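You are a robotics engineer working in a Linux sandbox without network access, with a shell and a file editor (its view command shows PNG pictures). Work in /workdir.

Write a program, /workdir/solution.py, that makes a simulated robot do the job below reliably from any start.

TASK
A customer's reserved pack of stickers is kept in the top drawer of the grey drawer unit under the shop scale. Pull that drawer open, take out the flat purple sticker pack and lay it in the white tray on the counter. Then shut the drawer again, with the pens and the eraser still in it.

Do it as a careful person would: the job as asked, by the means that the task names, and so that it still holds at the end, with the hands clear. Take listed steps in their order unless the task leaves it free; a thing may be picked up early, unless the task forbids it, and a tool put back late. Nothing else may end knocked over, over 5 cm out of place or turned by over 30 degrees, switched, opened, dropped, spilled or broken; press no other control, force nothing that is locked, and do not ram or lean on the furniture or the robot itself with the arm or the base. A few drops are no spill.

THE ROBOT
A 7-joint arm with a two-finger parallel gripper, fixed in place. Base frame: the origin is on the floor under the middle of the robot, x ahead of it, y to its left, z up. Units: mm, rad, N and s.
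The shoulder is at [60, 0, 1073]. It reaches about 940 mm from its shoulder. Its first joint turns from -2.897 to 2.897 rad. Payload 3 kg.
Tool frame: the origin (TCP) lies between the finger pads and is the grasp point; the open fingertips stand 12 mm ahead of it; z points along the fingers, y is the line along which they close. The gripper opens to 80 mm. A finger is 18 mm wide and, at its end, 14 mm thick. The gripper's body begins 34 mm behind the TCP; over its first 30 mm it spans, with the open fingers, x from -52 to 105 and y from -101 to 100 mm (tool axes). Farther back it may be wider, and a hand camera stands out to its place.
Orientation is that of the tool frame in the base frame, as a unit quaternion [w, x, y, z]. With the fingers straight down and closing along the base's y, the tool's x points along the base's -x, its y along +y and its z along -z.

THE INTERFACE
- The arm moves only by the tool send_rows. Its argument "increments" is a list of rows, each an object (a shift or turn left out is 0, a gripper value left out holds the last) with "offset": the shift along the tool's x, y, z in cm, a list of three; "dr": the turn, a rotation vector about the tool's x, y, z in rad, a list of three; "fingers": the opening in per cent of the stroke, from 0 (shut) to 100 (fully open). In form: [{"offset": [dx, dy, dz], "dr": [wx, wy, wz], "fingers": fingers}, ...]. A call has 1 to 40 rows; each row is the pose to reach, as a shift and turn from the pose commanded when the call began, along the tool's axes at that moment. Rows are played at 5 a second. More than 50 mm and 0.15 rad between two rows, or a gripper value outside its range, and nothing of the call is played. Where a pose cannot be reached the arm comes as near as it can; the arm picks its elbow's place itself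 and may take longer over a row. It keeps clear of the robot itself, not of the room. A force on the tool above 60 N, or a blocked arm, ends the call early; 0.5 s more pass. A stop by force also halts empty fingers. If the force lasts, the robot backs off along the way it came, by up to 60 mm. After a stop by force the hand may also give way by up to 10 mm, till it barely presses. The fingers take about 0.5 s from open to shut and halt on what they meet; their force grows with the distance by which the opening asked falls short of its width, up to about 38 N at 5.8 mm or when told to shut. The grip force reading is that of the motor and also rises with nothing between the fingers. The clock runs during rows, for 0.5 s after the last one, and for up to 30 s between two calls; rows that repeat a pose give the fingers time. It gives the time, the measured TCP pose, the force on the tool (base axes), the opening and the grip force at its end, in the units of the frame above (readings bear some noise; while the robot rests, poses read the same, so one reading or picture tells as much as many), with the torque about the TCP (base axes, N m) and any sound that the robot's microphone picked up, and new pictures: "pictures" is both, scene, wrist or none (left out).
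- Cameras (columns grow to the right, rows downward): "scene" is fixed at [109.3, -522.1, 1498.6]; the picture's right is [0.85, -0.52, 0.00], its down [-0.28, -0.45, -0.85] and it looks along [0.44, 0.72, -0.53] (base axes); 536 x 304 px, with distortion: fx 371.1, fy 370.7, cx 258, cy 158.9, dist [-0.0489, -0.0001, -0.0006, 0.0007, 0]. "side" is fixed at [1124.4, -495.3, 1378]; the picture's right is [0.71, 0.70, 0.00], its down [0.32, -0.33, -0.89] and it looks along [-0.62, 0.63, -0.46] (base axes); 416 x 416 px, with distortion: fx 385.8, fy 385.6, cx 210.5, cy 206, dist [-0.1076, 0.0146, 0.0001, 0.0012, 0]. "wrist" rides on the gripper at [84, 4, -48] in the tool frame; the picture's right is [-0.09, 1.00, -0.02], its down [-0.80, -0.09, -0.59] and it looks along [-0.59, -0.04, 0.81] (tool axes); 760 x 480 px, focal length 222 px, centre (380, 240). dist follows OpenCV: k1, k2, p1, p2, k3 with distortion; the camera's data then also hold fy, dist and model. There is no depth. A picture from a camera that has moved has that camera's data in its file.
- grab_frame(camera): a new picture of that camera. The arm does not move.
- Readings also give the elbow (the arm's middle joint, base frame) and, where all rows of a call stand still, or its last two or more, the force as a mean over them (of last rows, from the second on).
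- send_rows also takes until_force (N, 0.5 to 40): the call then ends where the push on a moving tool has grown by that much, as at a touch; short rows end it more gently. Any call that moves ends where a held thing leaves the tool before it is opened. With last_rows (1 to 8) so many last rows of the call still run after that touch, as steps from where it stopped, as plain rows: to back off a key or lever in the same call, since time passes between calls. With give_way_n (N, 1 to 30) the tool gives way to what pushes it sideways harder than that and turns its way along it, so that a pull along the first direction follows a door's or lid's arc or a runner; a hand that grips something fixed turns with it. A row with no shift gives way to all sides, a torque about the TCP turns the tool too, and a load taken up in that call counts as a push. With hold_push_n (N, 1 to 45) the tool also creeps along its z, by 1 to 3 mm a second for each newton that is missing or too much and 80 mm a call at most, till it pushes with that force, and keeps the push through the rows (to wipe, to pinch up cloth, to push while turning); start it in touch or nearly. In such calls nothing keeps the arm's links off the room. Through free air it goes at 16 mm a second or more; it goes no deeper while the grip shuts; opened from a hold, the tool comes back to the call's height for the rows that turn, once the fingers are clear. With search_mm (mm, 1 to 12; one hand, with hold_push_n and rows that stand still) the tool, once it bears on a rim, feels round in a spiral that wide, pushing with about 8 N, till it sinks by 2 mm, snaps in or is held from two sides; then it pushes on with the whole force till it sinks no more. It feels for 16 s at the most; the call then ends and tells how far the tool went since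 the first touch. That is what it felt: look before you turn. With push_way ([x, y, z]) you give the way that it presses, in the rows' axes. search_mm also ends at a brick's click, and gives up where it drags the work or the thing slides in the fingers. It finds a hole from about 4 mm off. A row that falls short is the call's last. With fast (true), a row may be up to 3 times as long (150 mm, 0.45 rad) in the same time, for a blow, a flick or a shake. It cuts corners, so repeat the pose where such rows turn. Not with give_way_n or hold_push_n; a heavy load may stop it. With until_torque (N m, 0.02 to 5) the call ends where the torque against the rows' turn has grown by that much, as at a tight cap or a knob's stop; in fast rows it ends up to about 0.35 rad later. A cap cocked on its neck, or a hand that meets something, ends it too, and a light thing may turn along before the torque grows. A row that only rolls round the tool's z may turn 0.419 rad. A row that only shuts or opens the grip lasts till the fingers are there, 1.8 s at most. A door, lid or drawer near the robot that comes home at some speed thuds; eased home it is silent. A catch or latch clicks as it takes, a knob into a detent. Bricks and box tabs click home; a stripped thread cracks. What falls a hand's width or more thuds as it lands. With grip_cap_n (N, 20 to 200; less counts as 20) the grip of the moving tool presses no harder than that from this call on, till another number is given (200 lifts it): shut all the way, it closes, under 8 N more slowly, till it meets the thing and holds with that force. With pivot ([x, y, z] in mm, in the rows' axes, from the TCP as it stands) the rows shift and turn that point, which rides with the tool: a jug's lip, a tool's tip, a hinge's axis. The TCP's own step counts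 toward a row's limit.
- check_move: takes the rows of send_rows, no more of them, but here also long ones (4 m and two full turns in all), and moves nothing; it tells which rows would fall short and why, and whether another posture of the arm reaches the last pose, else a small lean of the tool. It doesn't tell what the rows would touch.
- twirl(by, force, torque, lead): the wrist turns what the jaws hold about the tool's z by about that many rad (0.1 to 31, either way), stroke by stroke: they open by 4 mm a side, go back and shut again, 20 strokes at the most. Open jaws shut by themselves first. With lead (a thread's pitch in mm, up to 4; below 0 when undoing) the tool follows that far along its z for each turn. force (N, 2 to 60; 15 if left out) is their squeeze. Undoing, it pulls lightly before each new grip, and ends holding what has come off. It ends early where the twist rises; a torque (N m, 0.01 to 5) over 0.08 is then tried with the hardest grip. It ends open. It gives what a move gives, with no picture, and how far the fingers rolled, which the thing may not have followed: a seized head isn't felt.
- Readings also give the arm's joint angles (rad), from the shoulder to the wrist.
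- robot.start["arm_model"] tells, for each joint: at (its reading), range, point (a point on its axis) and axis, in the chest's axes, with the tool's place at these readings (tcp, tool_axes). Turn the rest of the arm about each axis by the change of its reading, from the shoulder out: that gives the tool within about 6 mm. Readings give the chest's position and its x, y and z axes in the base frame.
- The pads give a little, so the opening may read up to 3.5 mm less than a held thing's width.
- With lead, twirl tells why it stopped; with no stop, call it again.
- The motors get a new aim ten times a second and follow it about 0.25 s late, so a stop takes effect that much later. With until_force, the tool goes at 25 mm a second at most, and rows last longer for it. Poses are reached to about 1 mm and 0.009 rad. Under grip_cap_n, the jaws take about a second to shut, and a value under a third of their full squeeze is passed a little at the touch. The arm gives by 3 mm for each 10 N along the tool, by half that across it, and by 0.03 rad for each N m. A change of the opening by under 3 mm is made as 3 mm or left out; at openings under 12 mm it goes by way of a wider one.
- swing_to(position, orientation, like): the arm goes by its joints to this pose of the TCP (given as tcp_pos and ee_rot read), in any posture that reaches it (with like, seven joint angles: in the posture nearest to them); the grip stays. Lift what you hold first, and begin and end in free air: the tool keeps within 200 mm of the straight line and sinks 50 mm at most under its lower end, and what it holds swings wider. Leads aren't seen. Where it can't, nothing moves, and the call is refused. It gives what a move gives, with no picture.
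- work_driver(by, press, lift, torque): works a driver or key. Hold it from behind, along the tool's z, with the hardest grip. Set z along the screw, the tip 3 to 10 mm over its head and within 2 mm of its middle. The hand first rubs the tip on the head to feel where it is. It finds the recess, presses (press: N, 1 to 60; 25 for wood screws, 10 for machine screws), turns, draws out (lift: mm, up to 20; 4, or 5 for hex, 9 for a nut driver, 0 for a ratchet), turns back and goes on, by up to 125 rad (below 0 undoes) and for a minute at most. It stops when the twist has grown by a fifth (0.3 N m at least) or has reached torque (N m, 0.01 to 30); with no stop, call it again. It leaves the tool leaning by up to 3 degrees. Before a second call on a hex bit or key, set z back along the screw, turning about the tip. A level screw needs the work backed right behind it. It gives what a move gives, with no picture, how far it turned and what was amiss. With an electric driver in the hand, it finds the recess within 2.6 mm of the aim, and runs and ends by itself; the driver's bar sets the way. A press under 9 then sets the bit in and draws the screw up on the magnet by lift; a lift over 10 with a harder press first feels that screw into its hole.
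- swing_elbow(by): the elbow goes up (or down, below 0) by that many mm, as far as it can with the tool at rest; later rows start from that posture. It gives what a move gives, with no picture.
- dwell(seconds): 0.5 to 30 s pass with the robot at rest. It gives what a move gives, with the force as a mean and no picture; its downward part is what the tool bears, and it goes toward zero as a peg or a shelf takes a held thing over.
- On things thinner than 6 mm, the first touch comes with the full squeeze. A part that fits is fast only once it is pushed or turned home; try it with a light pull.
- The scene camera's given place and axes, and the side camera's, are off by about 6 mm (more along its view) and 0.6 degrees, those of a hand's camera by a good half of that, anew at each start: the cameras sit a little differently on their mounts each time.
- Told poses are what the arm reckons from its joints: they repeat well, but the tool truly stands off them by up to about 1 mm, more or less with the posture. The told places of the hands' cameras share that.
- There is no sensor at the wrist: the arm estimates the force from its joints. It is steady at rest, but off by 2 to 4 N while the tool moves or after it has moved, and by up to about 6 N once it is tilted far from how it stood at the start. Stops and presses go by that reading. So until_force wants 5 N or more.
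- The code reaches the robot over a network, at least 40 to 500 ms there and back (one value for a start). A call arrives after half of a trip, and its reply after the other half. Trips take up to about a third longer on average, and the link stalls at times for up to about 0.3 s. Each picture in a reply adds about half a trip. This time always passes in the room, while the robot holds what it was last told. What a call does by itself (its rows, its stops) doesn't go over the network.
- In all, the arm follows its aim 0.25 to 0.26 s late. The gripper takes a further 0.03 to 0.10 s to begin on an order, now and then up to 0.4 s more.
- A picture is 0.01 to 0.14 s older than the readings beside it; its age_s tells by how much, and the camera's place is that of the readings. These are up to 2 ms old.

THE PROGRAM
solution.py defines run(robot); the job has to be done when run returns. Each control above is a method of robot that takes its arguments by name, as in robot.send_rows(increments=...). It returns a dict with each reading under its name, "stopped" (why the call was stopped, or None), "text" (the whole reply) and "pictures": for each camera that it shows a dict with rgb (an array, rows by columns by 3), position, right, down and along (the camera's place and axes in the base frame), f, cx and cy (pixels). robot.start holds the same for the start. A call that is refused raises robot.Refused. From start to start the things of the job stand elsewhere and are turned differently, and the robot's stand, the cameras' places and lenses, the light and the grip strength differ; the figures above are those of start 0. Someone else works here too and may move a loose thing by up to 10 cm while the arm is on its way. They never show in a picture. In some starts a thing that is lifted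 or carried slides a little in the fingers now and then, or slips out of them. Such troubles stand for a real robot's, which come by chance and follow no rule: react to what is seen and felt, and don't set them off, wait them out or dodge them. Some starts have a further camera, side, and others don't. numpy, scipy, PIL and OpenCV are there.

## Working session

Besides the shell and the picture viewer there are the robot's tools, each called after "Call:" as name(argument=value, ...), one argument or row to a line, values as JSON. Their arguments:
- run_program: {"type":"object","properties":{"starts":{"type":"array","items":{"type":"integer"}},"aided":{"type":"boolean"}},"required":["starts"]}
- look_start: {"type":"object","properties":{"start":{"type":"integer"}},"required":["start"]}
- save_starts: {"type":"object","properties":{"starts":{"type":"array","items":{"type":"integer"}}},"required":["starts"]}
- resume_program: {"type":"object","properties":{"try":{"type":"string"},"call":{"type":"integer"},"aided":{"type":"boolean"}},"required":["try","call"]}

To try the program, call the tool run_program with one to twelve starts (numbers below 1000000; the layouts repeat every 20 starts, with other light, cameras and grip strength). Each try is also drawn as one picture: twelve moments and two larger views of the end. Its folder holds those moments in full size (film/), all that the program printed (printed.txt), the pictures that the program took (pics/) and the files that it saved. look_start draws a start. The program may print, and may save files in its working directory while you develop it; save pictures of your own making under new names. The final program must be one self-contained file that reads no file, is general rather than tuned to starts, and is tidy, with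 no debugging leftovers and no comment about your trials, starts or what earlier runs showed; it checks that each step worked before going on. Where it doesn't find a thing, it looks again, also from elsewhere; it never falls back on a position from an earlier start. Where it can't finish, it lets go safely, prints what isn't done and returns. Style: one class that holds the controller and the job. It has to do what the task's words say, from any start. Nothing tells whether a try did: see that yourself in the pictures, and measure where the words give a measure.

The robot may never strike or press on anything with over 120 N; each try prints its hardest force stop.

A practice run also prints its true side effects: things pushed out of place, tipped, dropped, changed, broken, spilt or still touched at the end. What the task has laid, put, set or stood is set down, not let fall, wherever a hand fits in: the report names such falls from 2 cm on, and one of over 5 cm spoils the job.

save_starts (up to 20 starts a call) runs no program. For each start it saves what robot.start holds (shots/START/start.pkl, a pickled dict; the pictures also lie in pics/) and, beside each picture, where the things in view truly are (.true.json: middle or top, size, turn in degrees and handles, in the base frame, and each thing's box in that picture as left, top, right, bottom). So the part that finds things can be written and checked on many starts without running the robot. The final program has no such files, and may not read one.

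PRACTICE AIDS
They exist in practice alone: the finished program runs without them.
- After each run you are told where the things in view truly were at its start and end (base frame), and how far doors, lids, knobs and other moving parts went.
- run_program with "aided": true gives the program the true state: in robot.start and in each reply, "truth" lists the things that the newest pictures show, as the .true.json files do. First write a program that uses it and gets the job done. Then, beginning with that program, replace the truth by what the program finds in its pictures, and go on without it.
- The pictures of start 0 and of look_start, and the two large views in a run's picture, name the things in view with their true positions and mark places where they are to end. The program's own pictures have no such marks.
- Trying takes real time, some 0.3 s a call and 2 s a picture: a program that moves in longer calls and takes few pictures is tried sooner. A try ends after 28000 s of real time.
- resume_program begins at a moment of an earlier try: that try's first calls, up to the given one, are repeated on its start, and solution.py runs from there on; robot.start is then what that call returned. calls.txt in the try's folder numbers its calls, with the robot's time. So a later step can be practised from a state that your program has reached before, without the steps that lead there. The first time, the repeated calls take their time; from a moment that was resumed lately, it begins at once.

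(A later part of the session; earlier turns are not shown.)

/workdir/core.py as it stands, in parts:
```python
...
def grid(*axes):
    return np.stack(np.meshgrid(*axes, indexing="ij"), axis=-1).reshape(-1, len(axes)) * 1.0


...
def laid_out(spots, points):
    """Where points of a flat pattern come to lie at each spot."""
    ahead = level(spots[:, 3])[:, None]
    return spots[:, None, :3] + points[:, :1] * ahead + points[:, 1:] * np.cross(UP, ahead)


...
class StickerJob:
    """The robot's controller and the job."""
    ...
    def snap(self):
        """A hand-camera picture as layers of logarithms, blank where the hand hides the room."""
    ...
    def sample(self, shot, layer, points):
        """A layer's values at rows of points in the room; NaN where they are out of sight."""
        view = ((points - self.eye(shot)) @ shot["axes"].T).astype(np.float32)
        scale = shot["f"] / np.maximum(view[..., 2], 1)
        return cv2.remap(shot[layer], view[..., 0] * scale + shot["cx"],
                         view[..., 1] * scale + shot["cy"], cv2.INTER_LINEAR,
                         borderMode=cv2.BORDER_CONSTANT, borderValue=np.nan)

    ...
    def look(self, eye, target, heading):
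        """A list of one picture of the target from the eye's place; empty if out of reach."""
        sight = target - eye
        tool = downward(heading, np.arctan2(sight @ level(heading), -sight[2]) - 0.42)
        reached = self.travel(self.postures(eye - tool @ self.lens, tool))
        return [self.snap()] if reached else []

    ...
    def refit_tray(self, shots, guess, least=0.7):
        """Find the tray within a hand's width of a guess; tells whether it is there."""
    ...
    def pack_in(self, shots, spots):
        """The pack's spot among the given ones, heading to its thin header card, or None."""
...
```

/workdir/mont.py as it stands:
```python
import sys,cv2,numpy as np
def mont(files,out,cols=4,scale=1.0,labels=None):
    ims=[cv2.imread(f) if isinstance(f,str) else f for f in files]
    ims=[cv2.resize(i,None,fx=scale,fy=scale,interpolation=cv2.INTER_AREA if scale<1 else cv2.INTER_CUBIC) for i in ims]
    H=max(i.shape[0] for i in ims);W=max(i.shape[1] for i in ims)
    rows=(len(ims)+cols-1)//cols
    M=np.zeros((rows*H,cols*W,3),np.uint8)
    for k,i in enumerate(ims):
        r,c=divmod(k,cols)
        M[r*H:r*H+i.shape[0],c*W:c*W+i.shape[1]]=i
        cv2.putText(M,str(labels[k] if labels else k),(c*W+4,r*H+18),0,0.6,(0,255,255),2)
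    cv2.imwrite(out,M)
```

```bash
cd /workdir && cat > lg.sh <<'E'
#!/bin/sh
# lg.sh dir from to
sed -n "/$2/,/$3/p" runs/$1/log.txt | grep -v -e 'route' -e 'look(' -e 'look ->' -e 'look_down ->' -e swing_to -e 'pack_in(' -e 'refit_tray(' | sed -e 's/ q \[[^]]*\]//' -e 's/: the force on the tool changed.*/ force/' -e 's/lens \[[^]]*\]//' -e 's/send_rows/rows/' -e 's/([0-9.]*s)//' -e 's/  */ /g' | cut -c1-${4:-190}
E
chmod +x lg.sh; for i in 7 8 9; do echo $i; cat runs/007_start$i/printed.txt; done; ./lg.sh 007_start1 '^find_pack' '^shut_drawer'; echo; ./lg.sh 007_start9 '^find_pack' '^shut_drawer'
```

```text
7
Not done: laying the sticker pack in the tray (no grasp takes the sticker pack from where it lies to the tray).
8
9
find_pack()
 look_down([545.27 413.43 754.48],380,0.00)
 #33 snap 7 
 update_opening([shot],60) -> False opening 444.0 TRUE now 438.3 home [ 5.7 -0.4 0.5] yaw 0.1
 search purple 0.48 0.25 0.19
 pack_in -> [616.8 305.17 761.48 3.7 ] ERR [-0.8 0.2] dz 0 yaw 3.0 u[294. 74. -29.]
find_pack -> [616.8 305.17 761.48 3.7 ] 
pick([616.8 305.17 761.48 3.7 ])
 plan_grasp([616.8 305.17 761.48 3.7 ],[]) -> [[657.52 330.6 767.48 3.7 ],48.00,0.12] 
 #35 snap 8 
 search purple 0.73 0.50 0.49
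 pack_in -> [617.53 305.48 761.48 3.68] ERR [-1.6 0.3] dz 0 yaw 2.1 u[294. 75. -29.]
 plan_grasp([617.53 305.48 761.48 3.68],[shot]) -> [[658.64 330.27 767.48 6.83],-48.00,-0.36] 
 #37 snap 9 
 search purple 0.73 0.50 0.49
 pack_in -> [616.72 303.82 761.48 3.68] ERR [-0.1 1.4] dz 0 yaw 2.0 u[295. 74. -29.]
 #38 rows 21 {'until_force': 8} t=91 u [269.6 114.7 2.8] w 79.4 F [0.9, 0.0, 0.5] 
 #39 rows 19 {'until_force': 5} t=95 u [270.1 114.7 -21.6] w 79.4 F [-0.3, 0.0, 0.4] STOP stopped in row 14 force
 #40 rows 1 t=96 u [270.2 114.7 -19.9] w 79.4 F [-0.4, 0.3, 0.0] 
 #41 rows 3 {'grip_cap_n': 22} t=98 u [270.2 114.7 -19.9] w 58.5 F [-0.4, 0.3, 0.0] 
pick -> [-48.00,-0.36] 
place(-48.00,-0.36)
 #42 rows 24 t=104 u [270.4 114.3 166.7] w 58.5 F [-0.4, -0.9, -1.8] 
 carry([[379.66 609.74 957.51],[300.92 666.53 957.51],[ 5.22 726.13 957.51]],4.62,-0.36)
 #43 rows 40 t=113 u [ -99.7 -472. 167. ] w 58.5 F [-2.2, 1.7, -0.9] 
 #44 rows 10 t=116 u [-113.3 -547.4 167.2] w 58.5 F [-1.8, 0.9, -0.8] 
 carry -> True 
 #45 snap 10 tray 0.47
 track_tray()
 #46 rows 8 t=119 u [-113. -547.6 192.3] w 58.5 F [-1.8, -0.4, -1.3] 
 #47 snap 11 tray 0.08
 #48 rows 17 t=124 u [-113.5 -547.3 192.2] w 41.0 F [-1.8, 0.4, -0.5] STOP stopped in row 17: the held thing left the tool; the commanded pose is now the measured one
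 #49 snap 12 tray 0.48
 #50 rows 8 t=127 u [-113.1 -547.3 192. ] w 0.0 F [-2.1, 1.4, 0.6] 
 #51 snap 13 tray 0.32
 #52 rows 5 t=129 u [-113.3 -547.7 167.5] w 0.0 F [-2.0, -0.6, -0.6] 
 search light 0.49 0.38 0.27
 refit_tray -> False 
 track_tray -> False 
 #53 rows 20 {'until_force': 5} t=133 u [-113.1 -547.4 136.1] w 0.0 F [-2.2, 0.9, -0.2] STOP stopped in row 13 force
 #54 rows 4 t=135 u [-112.5 -547.1 167.2] w 0.0 F [-1.5, 0.7, -0.7] 
 track_tray()
 #55 rows 8 t=137 u [-112.8 -547. 191.8] w 0.0 F [-2.4, 1.8, -1.1] 
 #56 snap 14 tray 0.05
 #57 rows 17 t=142 u [-112.7 -546.7 192.1] w 0.0 F [-2.4, 0.7, -0.9] 
 #58 snap 15 tray 0.34
 #59 rows 9 t=145 u [-112.4 -547.1 192. ] w 0.0 F [-2.1, -0.6, -0.7] 
 #60 snap 16 tray 0.30
 #61 rows 5 t=148 u [-112.9 -547.8 167.5] w 0.0 F [-1.5, 1.3, 0.0] 
 search light 0.77 0.42 0.29
 refit_tray -> True ERR [-12. 12.8] yaw 1.0
 track_tray -> True 
 #62 rows 1 t=149 u [-112.9 -547.6 167.8] w 0.0 F [-1.4, 1.3, -0.1] 
place -> None 
let_go()
 #63 rows 3 t=151 u [-112.7 -547.1 167.1] w 79.4 F [-2.1, -0.2, -0.7] 
 #64 rows 4 t=153 u [-112.6 -547.4 202. ] w 79.4 F [-1.1, 0.9, 0.5] 
 #65 rows 3 t=154 u [-112.5 -548. 259.7] w 79.4 F [-1.3, 1.0, -1.1] 
let_go -> None 
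look_down([ -4.04 787.81 912.48],320)
 #69 snap 17 
 search light 0.99 0.99 0.75
refit_tray -> True ERR [-6.7 12.8] yaw -0.2
 search purple 0.67 0.48 0.47
pack_in -> [ 16.74 766.35 904.48 0.89] ERR [ 0.8 -0.3] dz -1 yaw 3.8 u[-153. -536. 114.]
shut_drawer()

find_pack()
 look_down([496.09 30.95 763.78],380,0.00)
 #35 snap 7 
 update_opening([shot],60) -> True opening 298.5 TRUE now 298.7 home [-2. 0.1 0.2] yaw 0.1
 search purple 0.72 0.54 0.50
 pack_in -> [398.55 117.93 770.78 5.72] ERR [0.5 0.3] dz 1 yaw 2.9 u[ 129. -130. -29.]
find_pack -> [398.55 117.93 770.78 5.72] 
pick([398.55 117.93 770.78 5.72])
 plan_grasp([398.55 117.93 770.78 5.72],[]) -> [[418.88 105.18 776.78 5.72],-24.00,-0.36] 
 #37 snap 8 
 search purple 0.69 0.48 0.47
 pack_in -> [398.22 120.59 770.78 5.7 ] ERR [-1.3 2.2] dz 1 yaw 1.8 u[ 128. -132. -29.]
 plan_grasp([398.22 120.59 770.78 5.7 ],[shot]) -> [[418.31 107.46 776.78 5.7 ],-24.00,-0.36] 
 #38 rows 1 {'until_force': 12} t=75 u [ 120.7 -109.4 107.5] w 79.5 F [0.7, -0.3, 0.3] 
 #39 snap 9 
 search purple 0.67 0.47 0.45
 pack_in -> [397.99 120.65 770.78 5.7 ] ERR [-1.5 2.2] dz 1 yaw 1.7 u[ 128. -132. -29.]
 #40 rows 22 {'until_force': 8} t=80 u [ 121.5 -108.4 2.5] w 79.5 F [0.1, -2.1, -1.0] 
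 #41 rows 19 {'until_force': 5} t=84 u [ 121.8 -108.6 -22.2] w 79.5 F [1.4, 0.3, 1.8] STOP stopped in row 14 force
 #42 rows 1 t=85 u [ 121.6 -108.8 -21.2] w 79.5 F [1.1, 1.2, 0.9] 
 #43 rows 3 {'grip_cap_n': 22} t=87 u [ 122. -108.7 -20.4] w 58.7 F [0.6, 0.2, 0.0] 
pick -> [-24.00,-0.36] 
place(-24.00,-0.36)
 #44 rows 24 t=92 u [ 122.1 -108.5 166.6] w 58.7 F [1.0, -0.2, -0.5] 
 carry([[471.41 237.41 966.61],[458.8 333.67 966.61],[396.71 550.5 966.61]],5.87,-0.36)
 #45 rows 27 t=99 u [-157.5 -453.9 168.1] w 58.7 F [0.9, -0.1, 0.7] 
 carry -> True 
 #46 snap 10 tray 0.48
 track_tray()
 #47 rows 9 t=101 u [-157.6 -453.9 193.6] w 58.7 F [-0.3, 0.9, -0.4] 
 #48 snap 11 tray 0.40
 #49 rows 16 t=106 u [-158. -454.2 192.7] w 58.7 F [0.1, -1.0, -0.2] 
 #50 snap 12 tray 0.35
 #51 rows 8 t=108 u [-157.8 -454.1 193.2] w 58.7 F [-0.4, 0.5, -0.4] 
 #52 snap 13 tray 0.69
 #53 rows 6 t=110 u [-157. -454.1 168.6] w 58.7 F [0.8, -1.1, -0.5] 
 search light 0.79 0.77 0.39
 refit_tray -> True ERR [-6. 13.] yaw -0.2
 track_tray -> True 
 #54 rows 1 t=111 u [-157.2 -453.9 166. ] w 58.7 F [0.9, -0.5, -0.2] 
 carry([[381.14 569.33 966.61]],5.88,-0.36)
 #55 rows 3 t=113 u [-159.1 -477.3 167.4] w 58.7 F [0.8, -1.4, -0.4] 
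 carry -> True 
 #56 snap 14 tray -0.03
 track_tray()
 #57 rows 8 t=115 u [-159.8 -476.4 192.7] w 58.7 F [1.6, 0.8, -0.8] 
 #58 snap 15 tray 0.13
 #59 rows 15 t=119 u [-158.9 -477.5 191.9] w 58.7 F [1.6, -0.7, -1.0] 
 #60 snap 16 tray -0.02
 #61 rows 7 t=122 u [-158.9 -477.6 192.4] w 58.7 F [1.1, -0.4, 1.3] 
 #62 snap 17 tray -0.17
 #63 rows 6 t=124 u [-159.2 -477.1 167.3] w 58.7 F [2.2, 0.0, 0.0] 
 search light 0.88 0.38 0.37
 refit_tray -> True ERR [-0.3 -0.5] yaw -0.6
 track_tray -> True 
 #64 rows 1 t=125 u [-159.3 -477.1 167.4] w 58.7 F [2.3, 0.2, 0.1] 
 carry([[394.74 574.09 966.61]],5.87,-0.36)
 #65 rows 2 t=126 u [-172.6 -472. 166.3] w 58.7 F [0.3, 1.0, -0.2] 
 carry -> True 
 #66 snap 18 tray 0.78
 #67 rows 20 {'until_force': 5} t=131 u [-173.4 -471.6 122.7] w 58.7 F [0.4, -0.8, 1.0] STOP stopped in row 18 force
 #68 rows 3 t=132 u [-173.4 -471.6 122.7] w 79.9 F [0.5, -0.6, 0.6] 
 #69 rows 4 t=134 u [-173.2 -471.1 157.5] w 79.9 F [-0.1, 1.6, -1.6] 
 #70 rows 6 t=135 u [-173.3 -471.2 258.9] w 79.9 F [0.8, 0.4, -1.1] 
place -> None 
let_go() -> None 
look_down([368.74 574.51 921.78],320)
 #72 snap 19 
 search light 0.99 0.71 0.56
refit_tray -> True ERR [-1.1 -1. ] yaw -0.6
 search purple 0.59 0.48 0.45
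pack_in -> [373.4 583.54 913.78 5.91] ERR [-0.4 -0.7] dz -0 yaw 3.7 u[-164. -493. 114.]
shut_drawer()
```

```bash
cd /workdir && ./lg.sh 007_start7 '^find_pack' '^shut_drawer' | grep -v -e rows -e 'snap .* $'; echo; ./lg.sh 007_start8 '^find_pack' '^shut_drawer'| grep -v -e rows -e 'snap .* $'; grep -h "left the tool" runs/007*/log.txt | cut -c1-100
```

```text
find_pack()
 look_down([ 395.84 -381.45 760.88],380,0.00)
 update_opening([shot],60) -> False opening 444.6 TRUE now 444.4 home [-0.7 1.6 1.1] yaw 0.1
 search purple 0.73 0.57 0.53
 pack_in -> [ 366.44 -264.13 767.88 5.39] ERR [1.4 3.3] dz -0 yaw 2.1 u[ 220. -117. -29.]
find_pack -> [ 366.44 -264.13 767.88 5.39] 
pick([ 366.44 -264.13 767.88 5.39])
 plan_grasp([ 366.44 -264.13 767.88 5.39],[]) -> [[ 361.4 -257.92 773.88 5.39],8.00,0.00] 
 search purple 0.78 0.59 0.56
 pack_in -> [ 363.25 -262.18 767.88 5.39] ERR [-2.1 1.9] dz -0 yaw 1.8 u[ 223. -118. -29.]
 plan_grasp([ 363.25 -262.18 767.88 5.39],[shot]) -> [[ 353.22 -249.72 773.88 8.53],-16.00,0.00] 
 search purple 0.79 0.72 0.54
 pack_in -> [ 364.61 -266.5 767.88 5.38] ERR [2.2 0.4] dz -0 yaw 1.1 u[ 222. -114. -29.]
pick -> [-16.00,0.00] 
place(-16.00,0.00)
 carry([[ 592.95 -216.45 963.48],[ 649.99 -137.88 963.48],[714.49 70.02 963.48]],1.42,0.00)
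 carry -> True 
 #45 snap 10 tray 0.27
 track_tray()
 #47 snap 11 tray 0.56
 #49 snap 12 tray 0.55
 #51 snap 13 tray 0.56
 search light 0.88 0.82 0.82
 refit_tray -> True ERR [ -4.4 -23.5] yaw -0.1
 track_tray -> True 
 carry([[688.3 27.87 963.48]],1.41,0.00)
 carry -> True 
 #55 snap 14 tray 0.93
place -> None 
let_go() -> None 
look_down([695.63 10.49 918.88],320)
 search light 0.94 0.69 0.59
refit_tray -> True ERR [-1.5 0.4] yaw 0.6
 search purple 0.64 0.56 0.47
pack_in -> [587.64 448.63 910.88 4.69] ERR [-406.9 -179.3] dz -1 yaw 9.7 u[ 17. -835. 114.]
pick([587.64 448.63 910.88 4.69])
 plan_grasp([587.64 448.63 910.88 4.69],[]) -> [[587.83 456.63 916.88 7.83],-8.00,0.00] 
 search purple 0.48 0.37 0.36
 pack_in -> [538.92 561.18 910.88 9.39] ERR [-508.1 -248.6] dz -1 yaw -81.2 u[ 69. -946. 114.]
 plan_grasp([538.92 561.18 910.88 9.39],[shot]) -> [[554.91 560.56 916.88 9.39],16.00,0.00] 
 search purple 0.39 0.24 0.18
 pack_in -> None 
pick -> None 
find_pack()
 look_down([ 395.84 -381.45 760.88],380,0.00)
 update_opening([shot],60) -> False opening 444.6 TRUE now 444.1 home [-1.4 1.6 1.1] yaw 0.1
 search purple 0.14 0.14 0.13
 pack_in -> None 
 look_down([ 671.54 -176.69 909.88],320,0.00)
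 search purple 0.60 0.58 0.37
 pack_in -> [687.93 14.85 910.88 4.56] ERR [-0.2 1.9] dz -1 yaw 2.4 u[ -94. -404. 114.]
find_pack -> [687.93 14.85 910.88 4.56] 
pick([687.93 14.85 910.88 4.56])
 plan_grasp([687.93 14.85 910.88 4.56],[]) -> [[689.12 22.76 916.88 7.7 ],-8.00,0.00] 
 search purple 0.63 0.57 0.44
 pack_in -> [685.99 13.39 910.88 4.55] ERR [1.6 0.3] dz -1 yaw 1.5 u[ -92. -402. 114.]
 plan_grasp([685.99 13.39 910.88 4.55],[shot]) -> [[687.31 21.28 916.88 7.69],-8.00,0.00] 
 search purple 0.64 0.57 0.29
 pack_in -> [686. 12.51 910.88 4.55] ERR [2.4 0.5] dz -1 yaw 1.8 u[ -92. -401. 114.]
pick -> [-8.00,0.00] 
place(-8.00,0.00)
 carry([[710.56 40.87 960.88]],1.42,0.00)
 carry -> True 
 #85 snap 22 tray 0.79
place -> None 
let_go() -> None 
look_down([699.5 34.42 918.88],320)
 search light 0.82 0.78 0.58
refit_tray -> True ERR [ 1.8 21.6] yaw 0.4
 search purple 0.62 0.57 0.46
pack_in -> [589.14 454.17 910.88 1.57] ERR [-394.1 -184.8] dz -1 yaw -171.3 u[ 16. -840. 114.]
pick([589.14 454.17 910.88 1.57])
 plan_grasp([589.14 454.17 910.88 1.57],[]) -> [[589.1 446.17 916.88 1.57],8.00,0.00] 
 search purple 0.49 0.49 0.41
 pack_in -> [587.53 597.1 910.88 1.54] ERR [-535. -208.7] dz -1 yaw -172.6 u[ 21. -983. 114.]
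 plan_grasp([587.53 597.1 910.88 1.54],[shot]) -> [[586.45 557.12 916.88 1.54],40.00,0.00] 
 search purple 0.47 0.39 0.37
 pack_in -> [541.16 641.99 910.88 3.1 ] ERR [-572.1 -261.6] dz -1 yaw -83.2 u[ 69. -1027. 114.]
 plan_grasp([541.16 641.99 910.88 3.1 ],[shot]) -> [[525.17 642.6 916.88 3.1 ],-16.00,-0.24] 
 search purple 0.36 0.20 0.19
 pack_in -> None 
pick -> None 
find_pack()
 look_down([ 395.84 -381.45 760.88],380,0.00)
 update_opening([shot],60) -> False opening 444.6 TRUE now 444.1 home [-1.4 1.6 1.1] yaw 0.1
 search purple 0.15 0.15 0.14
 pack_in -> None 
 look_down([ 673.69 -166.11 909.88],320,0.00)
 search purple 0.61 0.61 0.41
 pack_in -> [ 690.04 -709. 910.88 6.25] ERR [738.9 96.8] dz -1 yaw 97.1 u[-115. 320. 114.]
find_pack -> [ 690.04 -709. 910.88 6.25] 
pick([ 690.04 -709. 910.88 6.25])
 plan_grasp([ 690.04 -709. 910.88 6.25],[]) -> None 
 nudge([ 690.04 -709. 910.88 6.25])
let_go() -> None 
shut_drawer()

find_pack()
 look_down([459.51 244.5 757.08],380,0.00)
 update_opening([shot],60) -> False opening 390.5 TRUE now 390.3 home [-1.8 0.1 -1.1] yaw -0.1
 search purple 0.59 0.45 0.37
 pack_in -> [384.85 273.69 764.08 1.44] ERR [0.6 0.3] dz 1 yaw 4.8 u[187. -76. -29.]
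find_pack -> [384.85 273.69 764.08 1.44] 
pick([384.85 273.69 764.08 1.44])
 plan_grasp([384.85 273.69 764.08 1.44],[]) -> [[384.85 273.69 770.08 1.44],-0.00,0.12] 
 search purple 0.68 0.59 0.47
 pack_in -> [384.53 269.99 764.08 1.4 ] ERR [-3. -0.2] dz 1 yaw 2.5 u[190. -74. -29.]
 plan_grasp([384.53 269.99 764.08 1.4 ],[shot]) -> [[385.85 277.88 770.08 1.4 ],-8.00,0.12] 
 search purple 0.67 0.61 0.48
 pack_in -> [384.62 270.99 764.08 1.4 ] ERR [-2. -0.] dz 1 yaw 2.2 u[189. -74. -29.]
pick -> [-8.00,0.12] 
place(-8.00,0.12)
 carry([[436.92 480.86 959.18],[411.42 574.53 959.18],[260.65 779.63 959.18]],1.85,0.12)
 carry -> True 
 #45 snap 10 tray 0.69
place -> None 
let_go() -> None 
look_down([287.49 794.74 917.18],320)
 search light 1.00 0.99 0.69
refit_tray -> True ERR [-1.3 -4. ] yaw 0.7
 search purple 0.53 0.40 0.38
pack_in -> [260.66 770.65 907.08 1.86] ERR [-2.9 2.1] dz 1 yaw 2.4 u[-112. -492. 114.]
shut_drawer()
    #48 send_rows 17  t=124 u [-113.5 -547.3  192.2] w 41.0 F [-1.8, 0.4, -0.5] q [ 1.06  0.6   0.69
```

```bash
cd /workdir && cat > off.py <<'E'
# offline harness: replay stored pictures through the perception code
import pickle,numpy as np,time,glob,cv2,sys
from core import *
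import core
from geo import frame
from mont import mont
np.set_printoptions(precision=2,suppress=True,linewidth=200)
class Fake:
    class Refused(Exception):pass
    def __init__(s,start): s.start=start
    def grab_frame(s,camera): return {'pictures':{'wrist':s.pic}}
def load(d):
    st,S=pickle.load(open(d+'/shots.pkl','rb'))
    return StickerJob(Fake(st)),S
def shot(j,c,state=True):
    c['rgb']=cv2.imdecode(c['png'],1)
    j.robot.pic=c;j.tcp=c['p'];j.tool=c['R'];j.width=c['width'];j.holding=c.get('holding')
    if state:
        for k,v in c['state'].items():
            if k!='lens' or not j.lens_readings: setattr(j,k,v)
    return j.snap()
def top(j,s,spot,half,res=1.0):
    a,b=np.arange(-half[0],half[0]+.1,res),np.arange(-half[1],half[1]+.1,res)
    P=laid_out(spot[None],grid(a,b))[0].reshape(len(a),len(b),3)
    return j.sample({**s,'x':s['rgb'].astype(np.float32)},'x',P)
def bgr(x): return np.clip(np.nan_to_num(x),0,255).astype(np.uint8)[...,::-1].copy()
def packspot(c):
    P=c['truth']['sticker pack'];return np.r_[P['centre'],np.radians(P['yaw']+90)]
def dirs(p): return sorted(glob.glob('runs/'+p),key=lambda d:(d.split('_')[0],int(d.split('start')[1])))
E
cat > t4.py <<'E'
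from off import *
ims=[];lab=[]
rows=[[],[],[]]
for d in dirs('00[67]*'):
    j,S=load(d)
    ks=[[k for k,c in enumerate(S) if c['tag'].startswith('find_pack')][0],[k for k,c in enumerate(S) if c['tag']=='pick'][1],[k for k,c in enumerate(S) if c['tag']=='look_down/look'][0]]
    for r,k in zip(rows,ks):
        r.append(bgr(top(j,shot(j,S[k]),packspot(S[k]),(100,50),0.72)))
mont(sum(rows,[]),'v/p.png',11,1.0,[i for i in range(11)]*3)
E
python t4.py
```

```text
(no output)
```

View /workdir/v/p.png

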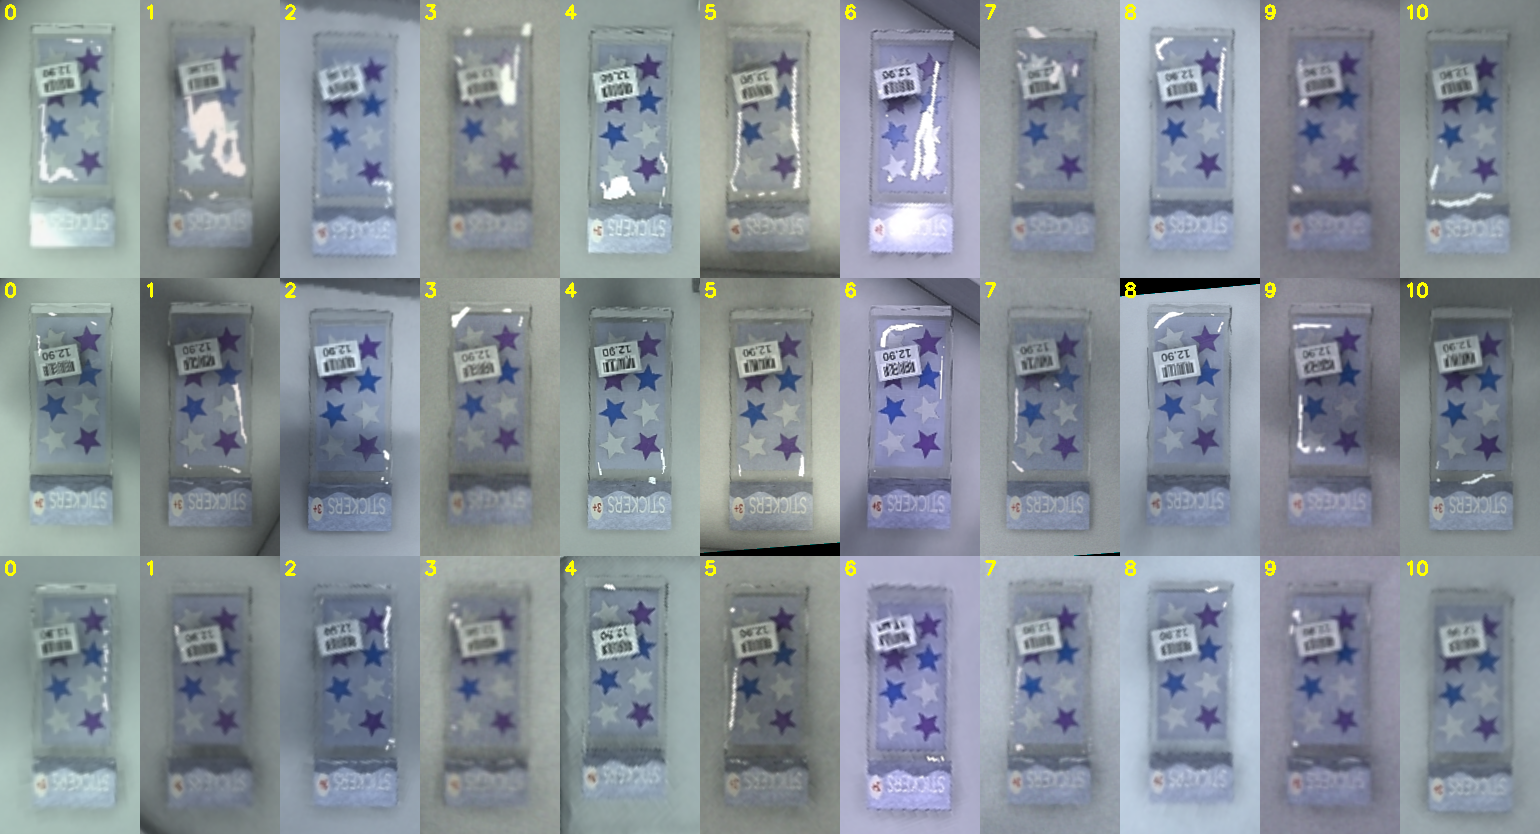

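Call:
run_program(
  starts=[11,12,13,14,15,16,17,18,19],
  aided=true,
)

```text
start 11: the program ran to its end; ended at 173 s after 79 calls; force stops 0; side effects: none; picture: runs/008_start11/film.png
truly, at the start (base frame, mm): top supply unit drawer middle [894.0, 380.0, 786.0], slid to 27.4 (shut 0.0, open 475.0); weighing tray top [578.0, 599.0, 910.0], turned 114.0 degrees
truly, at the end (base frame, mm): top supply unit drawer middle [916.0, 397.0, 786.0], slid to 0.0 (shut 0.0, open 475.0); sticker pack middle [553.0, 606.0, 918.0], turned 23.0 degrees; weighing tray top [579.0, 599.0, 910.0], turned 114.0 degrees; shop scale tare button middle [951.0, 266.0, 971.0], slid to -0.0 (shut 0.0, open 2.0); shop scale middle [1033.0, 398.0, 1117.0], turned -55.0 degrees; weighing tray middle [579.0, 599.0, 916.0], turned 114.0 degrees
truly, parts that move: top supply unit drawer slides from 0 (shut) to 475 (open) mm: 27.4 at the start, -0 to 445.8 on the way, 0 at the end; shop scale tare button slides from 0 (shut) to 2 (open) mm: -0 at the start, -0 to -0 on the way, -0 at the end; second supply unit drawer slides from 0 (shut) to 475 (open) mm: 0 at the start, 0 to 0 on the way, 0 at the end; third supply unit drawer slides from 0 (shut) to 475 (open) mm: 0 at the start, 0 to 0 on the way, 0 at the end

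start 12: the program ran to its end; ended at 24 s after 17 calls; force stops 0; side effects: none; picture: runs/008_start12/film.png
truly, at the start (base frame, mm): top supply unit drawer middle [617.0, 674.0, 770.0], slid to 0.0 (shut 0.0, open 475.0); weighing tray top [255.0, 587.0, 894.0], turned 154.0 degrees
truly, at the end (base frame, mm): top supply unit drawer middle [617.0, 674.0, 770.0], slid to 0.0 (shut 0.0, open 475.0); weighing tray top [255.0, 587.0, 894.0], turned 154.0 degrees; shop scale tare button middle [767.0, 625.0, 955.0], slid to -0.0 (shut 0.0, open 2.0); shop scale middle [705.0, 768.0, 1101.0], turned 1.0 degrees; weighing tray middle [255.0, 587.0, 900.0], turned 154.0 degrees
truly, parts that move: top supply unit drawer slides from 0 (shut) to 475 (open) mm: 0 at the start, 0 to 0 on the way, 0 at the end; shop scale tare button slides from 0 (shut) to 2 (open) mm: -0 at the start, -0 to -0 on the way, -0 at the end
Not done: the whole job (the tray was not found).

start 13: the program ran to its end; ended at 252 s after 110 calls; force stops 0; side effects: none; picture: runs/008_start13/film.png
truly, at the start (base frame, mm): top supply unit drawer middle [465.0, 776.0, 786.0], slid to 88.2 (shut 0.0, open 475.0); sticker pack middle [439.0, 797.0, 774.0], turned 104.0 degrees; weighing tray top [104.0, 788.0, 910.0], turned 23.0 degrees
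truly, at the end (base frame, mm): top supply unit drawer middle [470.0, 864.0, 786.0], slid to 0.0 (shut 0.0, open 475.0); sticker pack middle [94.0, 795.0, 918.0], turned -67.0 degrees; weighing tray top [104.0, 788.0, 910.0], turned 23.0 degrees; shop scale tare button middle [592.0, 786.0, 971.0], slid to -0.0 (shut 0.0, open 2.0); shop scale middle [560.0, 938.0, 1117.0], turned -11.0 degrees
truly, parts that move: top supply unit drawer slides from 0 (shut) to 475 (open) mm: 88.2 at the start, -0 to 431 on the way, 0 at the end; shop scale tare button slides from 0 (shut) to 2 (open) mm: -0 at the start, -0 to -0 on the way, -0 at the end; second supply unit drawer slides from 0 (shut) to 475 (open) mm: 0 at the start, 0 to 0 on the way, 0 at the end; third supply unit drawer slides from 0 (shut) to 475 (open) mm: 0 at the start, 0 to 0 on the way, 0 at the end

start 14: the program ran to its end; ended at 161 s after 76 calls; force stops 0; side effects: none; picture: runs/008_start14/film.png
truly, at the start (base frame, mm): top supply unit drawer middle [968.0, 94.0, 772.0], slid to 91.7 (shut 0.0, open 475.0); sticker pack middle [882.0, 57.0, 761.0], turned -11.0 degrees; weighing tray top [615.0, 508.0, 896.0], turned -153.0 degrees
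truly, at the end (base frame, mm): top supply unit drawer middle [1040.0, 151.0, 772.0], slid to 0.1 (shut 0.0, open 475.0); sticker pack middle [616.0, 517.0, 904.0], turned 115.0 degrees; weighing tray top [615.0, 508.0, 896.0], turned -153.0 degrees; shop scale tare button middle [1087.0, 24.0, 958.0], slid to -0.0 (shut 0.0, open 2.0)
truly, parts that move: top supply unit drawer slides from 0 (shut) to 475 (open) mm: 91.7 at the start, 0.1 to 441.4 on the way, 0.1 at the end; shop scale tare button slides from 0 (shut) to 2 (open) mm: -0 at the start, -0 to -0 on the way, -0 at the end; second supply unit drawer slides from 0 (shut) to 475 (open) mm: 0 at the start, 0 to 0 on the way, 0 at the end; supply cupboard door turns from 0 (shut) to 108 (open) degrees: 0 at the start, 0 to 0 on the way, 0 at the end; third supply unit drawer slides from 0 (shut) to 475 (open) mm: 0 at the start, 0 to 0 on the way, 0 at the end

start 15: the program ran to its end; ended at 162 s after 74 calls; force stops 0; side effects: none; picture: runs/008_start15/film.png
truly, at the start (base frame, mm): top supply unit drawer middle [377.0, 860.0, 785.0], slid to 0.0 (shut 0.0, open 475.0); weighing tray top [-48.0, 697.0, 909.0], turned 3.0 degrees; weighing tray middle [-48.0, 697.0, 915.0], turned 3.0 degrees
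truly, at the end (base frame, mm): top supply unit drawer middle [377.0, 860.0, 785.0], slid to 0.0 (shut 0.0, open 475.0); weighing tray top [-48.0, 697.0, 909.0], turned 3.0 degrees; shop scale tare button middle [468.0, 798.0, 970.0], slid to -0.0 (shut 0.0, open 2.0); shop scale middle [450.0, 953.0, 1116.0], turned -16.0 degrees
truly, parts that move: top supply unit drawer slides from 0 (shut) to 475 (open) mm: 0 at the start, 0 to 387.6 on the way, 0 at the end; shop scale tare button slides from 0 (shut) to 2 (open) mm: -0 at the start, -0 to -0 on the way, -0 at the end; second supply unit drawer slides from 0 (shut) to 475 (open) mm: 0 at the start, 0 to 0 on the way, 0 at the end; third supply unit drawer slides from 0 (shut) to 475 (open) mm: 0 at the start, 0 to 0 on the way, 0 at the end

start 16: the program ran to its end; ended at 342 s after 151 calls; force stops 0; side effects: none; picture: runs/008_start16/film.png
truly, at the start (base frame, mm): top supply unit drawer middle [511.0, 615.0, 774.0], slid to 43.0 (shut 0.0, open 475.0); weighing tray top [47.0, 550.0, 898.0], turned -160.0 degrees
truly, at the end (base frame, mm): top supply unit drawer middle [510.0, 657.0, 774.0], slid to 0.2 (shut 0.0, open 475.0); sticker pack middle [32.0, 532.0, 906.0], turned 110.0 degrees; weighing tray top [47.0, 550.0, 898.0], turned -160.0 degrees; shop scale tare button middle [718.0, 683.0, 959.0], slid to -0.0 (shut 0.0, open 2.0); shop scale middle [576.0, 745.0, 1105.0], turned 44.0 degrees
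truly, parts that move: top supply unit drawer slides from 0 (shut) to 475 (open) mm: 43 at the start, 0.2 to 444.6 on the way, 0.2 at the end; shop scale tare button slides from 0 (shut) to 2 (open) mm: -0 at the start, -0 to -0 on the way, -0 at the end; second supply unit drawer slides from 0 (shut) to 475 (open) mm: 0 at the start, 0 to 0 on the way, 0 at the end; third supply unit drawer slides from 0 (shut) to 475 (open) mm: 0 at the start, 0 to 0 on the way, 0 at the end

start 17: the program ran to its end; ended at 213 s after 86 calls; force stops 0; side effects: none; picture: runs/008_start17/film.png
truly, at the start (base frame, mm): top supply unit drawer middle [526.0, 796.0, 775.0], slid to 50.6 (shut 0.0, open 475.0); sticker pack middle [482.0, 793.0, 763.0], turned 68.0 degrees; weighing tray top [122.0, 790.0, 899.0], turned 84.0 degrees; weighing tray middle [122.0, 790.0, 905.0], turned 84.0 degrees
truly, at the end (base frame, mm): top supply unit drawer middle [528.0, 847.0, 775.0], slid to 0.0 (shut 0.0, open 475.0); sticker pack middle [133.0, 787.0, 907.0], turned -8.0 degrees; weighing tray top [122.0, 790.0, 899.0], turned 84.0 degrees; shop scale tare button middle [706.0, 816.0, 960.0], slid to -0.0 (shut 0.0, open 2.0)
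truly, parts that move: top supply unit drawer slides from 0 (shut) to 475 (open) mm: 50.6 at the start, 0 to 446.3 on the way, 0 at the end; shop scale tare button slides from 0 (shut) to 2 (open) mm: -0 at the start, -0 to -0 on the way, -0 at the end; second supply unit drawer slides from 0 (shut) to 475 (open) mm: 0 at the start, 0 to 0 on the way, 0 at the end; third supply unit drawer slides from 0 (shut) to 475 (open) mm: 0 at the start, 0 to 0 on the way, 0 at the end

start 18: the program ran to its end; ended at 192 s after 89 calls; force stops 0; side effects: none; picture: runs/008_start18/film.png
truly, at the start (base frame, mm): top supply unit drawer middle [572.0, 736.0, 770.0], slid to 40.7 (shut 0.0, open 475.0); weighing tray top [112.0, 687.0, 894.0], turned 93.0 degrees
truly, at the end (base frame, mm): top supply unit drawer middle [573.0, 777.0, 770.0], slid to 0.0 (shut 0.0, open 475.0); sticker pack middle [111.0, 708.0, 902.0], turned 2.0 degrees; weighing tray top [112.0, 687.0, 894.0], turned 93.0 degrees; shop scale tare button middle [698.0, 728.0, 955.0], slid to -0.0 (shut 0.0, open 2.0)
truly, parts that move: top supply unit drawer slides from 0 (shut) to 475 (open) mm: 40.7 at the start, 0 to 443.7 on the way, 0 at the end; shop scale tare button slides from 0 (shut) to 2 (open) mm: -0 at the start, -0 to -0 on the way, -0 at the end; second supply unit drawer slides from 0 (shut) to 475 (open) mm: 0 at the start, 0 to 0 on the way, 0 at the end; third supply unit drawer slides from 0 (shut) to 475 (open) mm: 0 at the start, 0 to 0 on the way, 0 at the end

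start 19: the program ran to its end; ended at 21 s after 17 calls; force stops 0; side effects: none; picture: runs/008_start19/film.png
truly, at the start (base frame, mm): top supply unit drawer middle [579.0, 817.0, 779.0], slid to 0.0 (shut 0.0, open 475.0); weighing tray top [291.0, 716.0, 903.0], turned -152.0 degrees
truly, at the end (base frame, mm): top supply unit drawer middle [579.0, 817.0, 779.0], slid to 0.0 (shut 0.0, open 475.0); weighing tray top [291.0, 716.0, 903.0], turned -152.0 degrees; weighing tray middle [291.0, 716.0, 909.0], turned -152.0 degrees
truly, parts that move: top supply unit drawer slides from 0 (shut) to 475 (open) mm: 0 at the start, 0 to 0 on the way, 0 at the end; shop scale tare button slides from 0 (shut) to 2 (open) mm: -0 at the start, -0 to -0 on the way, -0 at the end
Not done: the whole job (the tray was not found).
```

```bash
cd /workdir && for i in 12 19; do grep -v -e swing_to -e route runs/008_start$i/log.txt | cut -c1-170 | grep -v "look ->" | sed -n '8,60p'; done; grep -H place_unit runs/00[678]*/log.txt | sed -e 's/runs.00._//' -e 's/.log.txt.*s) opening//' | paste - - | cut -c1-200; grep -H "left the tool" runs/008*/log.txt | cut -c1-130
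```

```text
  look([ 254.64 -266.66 1352.9 ],[ 431.49 -508.99  872.9 ],-0.94)
    #8 snap 2 lens [ 91.21   0.55 -49.44] 
  top_handle([shot,shot,shot])
    search glint 0.66 0.50 0.42 0.42
  top_handle -> [587.   422.05 795.57  -0.09] (0.2s)
  place_unit([shot,shot,shot],[587.   422.05 795.57  -0.09]) -> None (0.0s) opening 0.0 TRUE now 0.0 home [-8.5  5.2 -8.6] yaw -0.3
  look([ 577.81  322.47 1125.57],[587.   422.05 755.57],1.48)
    #11 snap 3 lens [ 91.21   0.55 -49.56] 
  look([ 611.21  249.09 1035.57],[587.   422.05 755.57],1.48)
    #13 snap 4 lens [ 91.21   0.55 -49.69] 
  look([586.7  201.14 945.57],[587.   422.05 755.57],1.48)
    #15 snap 5 lens [ 91.21   0.55 -49.73] 
  top_handle([shot,shot,shot])
    search glint 0.98 0.45 0.40 0.38
  top_handle -> [594.08 427.73 788.86  -0.09] (0.2s)
  place_unit([shot,shot,shot],[594.08 427.73 788.86  -0.09]) -> None (0.0s) opening 0.0 TRUE now 0.0 home [-2.2 -1.3 -1.9] yaw -0.3
find_unit -> [shot,shot,shot] (1.0s)
find_tray([shot,shot,shot])
  tray_in([shot,shot,shot])
    search light 0.60 0.51
    search light 0.18 0.15
    search light 0.00 0.00
  tray_in -> [[664.87 726.43 910.15   1.58]] (0.6s)
  look_down([664.87 726.43 910.15],320)
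    look([ 443.96  461.04 1230.15],[664.87 726.43 910.15],0.88)
      #17 snap 6 lens [ 91.21   0.55 -49.78] 
  look_down -> [shot] (0.1s)
  refit_tray([shot],[664.87 726.43 910.15   1.58])
    search light 0.48 0.39 0.35
  refit_tray -> False (0.2s)
  look_down([117.59 622.37 892.86],400)
    look([ 112.99  572.58 1292.86],[117.59 622.37 892.86],1.48) -> [] (0.0s)
  look_down -> [] (0.0s)
  tray_in([]) -> [] (0.0s)
  look_down([-181.14  649.96  892.86],400)
    look([-148.65  562.42 1292.86],[-181.14  649.96  892.86],1.93) -> [] (0.0s)
  look_down -> [] (0.0s)
  tray_in([]) -> [] (0.0s)
  look_down([416.32 594.78 892.86],400)
    look([ 368.34  514.67 1292.86],[416.32 594.78 892.86],1.03) -> [] (0.0s)
  look_down -> [] (0.0s)
  tray_in([]) -> [] (0.0s)
let_go() -> None (0.0s)
  look([ 278.36 -247.51 1353.1 ],[ 476.78 -472.52  873.1 ],-0.85)
    #8 snap 2 lens [ 86.59  -8.74 -40.77] 
  top_handle([shot,shot,shot])
    search glint 0.46 0.41 0.41 0.40
  top_handle -> [585.24 576.32 803.14   0.06] (0.2s)
  place_unit([shot,shot,shot],[585.24 576.32 803.14   0.06]) -> None (0.0s) opening 1.9 TRUE now 0.0 home [ 6.4  2.5 -7.1] yaw -1.3
  look([ 591.23  476.5  1133.14],[585.24 576.32 763.14],1.63) -> [] (0.0s)
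  look([ 635.35  409.02 1043.14],[585.24 576.32 763.14],1.63)
    #11 snap 3 lens [ 86.63  -8.62 -40.54] 
  look([618.38 357.92 953.14],[585.24 576.32 763.14],1.63)
    #13 snap 4 lens [ 86.59  -8.73 -40.47] 
  look([ 683.46  441.96 1103.14],[585.24 576.32 763.14],1.63) -> [] (0.0s)
  look([ 527.34  372.49 1003.14],[585.24 576.32 763.14],1.63)
    #15 snap 5 lens [ 86.57  -8.66 -40.43] 
  top_handle([shot,shot,shot])
    search glint 0.97 0.97 0.97 0.35
  top_handle -> [586.29 571.18 800.68   0.05] (0.1s)
  place_unit([shot,shot,shot],[586.29 571.18 800.68   0.05]) -> None (0.0s) opening 1.9 TRUE now 0.0 home [ 1.2  1.8 -4.7] yaw -0.7
find_unit -> [shot,shot,shot] (0.9s)
find_tray([shot,shot,shot])
  tray_in([shot,shot,shot])
    search light 0.63 0.54
    search light 0.15 0.14
    search light 0.00 0.00
  tray_in -> [[695.73 859.9  919.49   0.45]] (0.6s)
  look_down([695.73 859.9  919.49],320)
    look([ 416.75  482.49 1239.49],[695.73 859.9  919.49],0.93)
      #17 snap 6 lens [ 86.55  -8.73 -40.4 ] 
  look_down -> [shot] (0.1s)
  refit_tray([shot],[695.73 859.9  919.49   0.45])
    search light 0.45 0.41 0.35
  refit_tray -> False (0.2s)
  look_down([ 26.48 696.25 904.68],400)
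    look([  31.16  599.3  1304.68],[ 26.48 696.25 904.68],1.62) -> [] (0.0s)
  look_down -> [] (0.0s)
  tray_in([]) -> [] (0.0s)
  look_down([-273.17  681.78  904.68],400)
    look([-203.4   539.04 1304.68],[-273.17  681.78  904.68],2.03) -> [] (0.0s)
  look_down -> [] (0.0s)
  tray_in([]) -> [] (0.0s)
  look_down([326.13 710.72 904.68],400)
    look([ 270.44  561.92 1304.68],[326.13 710.72 904.68],1.21) -> [] (0.0s)
  look_down -> [] (0.0s)
  tray_in([]) -> [] (0.0s)
let_go() -> None (0.0s)
start0 91.5 TRUE now 94.7 home [-12.7   9.4 -13.4] yaw 0.0	start0 88.6 TRUE now 94.7 home [-7.9  0.6 -2.2] yaw 0.2
start1 94.5 TRUE now 88.8 home [10.9 -4.9  5.6] yaw -0.1	start1 94.5 TRUE now 88.8 home [ 6.1  0.4 -2.5] yaw -0.2
start10 34.8 TRUE now 39.8 home [-16.6   2.7 -20.6] yaw -0.1	start10 39.3 TRUE now 39.8 home [-3.5 -1.7 -2.3] yaw -0.4
start2 52.7 TRUE now 55.1 home [-11.1   3.6  -4.4] yaw 0.0	start2 51.2 TRUE now 55.1 home [-7.4 -1.  -2.6] yaw 0.0
start3 1.9 TRUE now 0.0 home [-3.1  1.3 -6.7] yaw 0.0	start3 0.0 TRUE now 0.0 home [-1.2  0.4 -1.8] yaw -0.2
start4 75.1 TRUE now 83.9 home [-17.1   0.   -7.5] yaw -0.2	start4 81.1 TRUE now 83.9 home [-5.4 -1.1 -3.1] yaw 0.0
start5 52.7 TRUE now 54.8 home [-7.5  6.6 -7.6] yaw 0.8	start5 52.7 TRUE now 54.8 home [-5.3 -1.  -2.8] yaw 0.2
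start6 4.9 TRUE now 0.0 home [ -4.8   3.8 -13.3] yaw 0.1	start6 0.0 TRUE now 0.0 home [-0.8  0.4 -3. ] yaw 0.1
start7 0.0 TRUE now 0.0 home [ -9.7  10.  -19.6] yaw -0.1	start7 0.0 TRUE now 0.0 home [-1.5  1.7 -1.5] yaw 0.3
start8 0.0 TRUE now 0.0 home [-2.9 -0.3 -2. ] yaw -0.4	start8 0.0 TRUE now 0.0 home [-2.4  0.  -3.2] yaw -0.3
start9 3.4 TRUE now 0.0 home [ 1.9 -0.2  1.8] yaw -0.3	start9 0.0 TRUE now 0.0 home [-2.8  0.8 -2.6] yaw -0.1
start11 27.3 TRUE now 27.4 home [-1.7  2.3 -7.7] yaw -0.1	start11 25.8 TRUE now 27.4 home [-1.5  0.7 -4. ] yaw -0.0
start12 0.0 TRUE now 0.0 home [-8.5  5.2 -8.6] yaw -0.3	start12 0.0 TRUE now 0.0 home [-2.2 -1.3 -1.9] yaw -0.3
start13 85.6 TRUE now 88.2 home [ -7.3   5.2 -13.6] yaw -0.3	start13 87.1 TRUE now 88.2 home [-1.2  1.1 -3.7] yaw 0.1
start14 94.5 TRUE now 91.7 home [ 6.1 -4.3  5.4] yaw -0.2	start14 94.5 TRUE now 91.7 home [ 1.5 -0.5 -2.7] yaw -0.0
start15 0.0 TRUE now 0.0 home [-11.1   5.   -9.7] yaw 0.1	start15 0.0 TRUE now 0.0 home [-3.1 -0.7 -1.8] yaw 0.3
start16 36.3 TRUE now 43.0 home [-7.6  1.6 -3.3] yaw -1.1	start16 43.7 TRUE now 43.0 home [-0.3  0.9 -2.9] yaw -0.0
start17 49.7 TRUE now 50.6 home [-3.6  1.6 -3.3] yaw -0.2	start17 49.7 TRUE now 50.6 home [-2.4 -0.3 -2.3] yaw -0.1
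start18 42.3 TRUE now 40.7 home [-2.5 -3.1 -0.2] yaw 0.1	start18 40.8 TRUE now 40.7 home [-2.  -1.5 -4. ] yaw 0.1
start19 1.9 TRUE now 0.0 home [ 6.4  2.5 -7.1] yaw -1.3	start19 1.9 TRUE now 0.0 home [ 1.2  1.8 -4.7] yaw -0.7
runs/008_start13/log.txt:  #41 send_rows 24  t=82 u [162.6 -17.2 117.4] w 27.2 F [0.2, -1.5, -0.5] q [ 0.82  0.3   0.07  2.08 -0.0
runs/008_start13/log.txt:  #69 send_rows 24  t=149 u [229.   50.8 133.5] w 35.2 F [-1.1, -1.0, -0.8] q [ 0.6   0.26  0.13  2.1  -0
runs/008_start17/log.txt:  #43 send_rows 24  t=97 u [202.7 -49.9  44.6] w 47.6 F [0.2, -1.3, 0.6] q [ 0.75  0.42  0.04  2.17 -0.02
```

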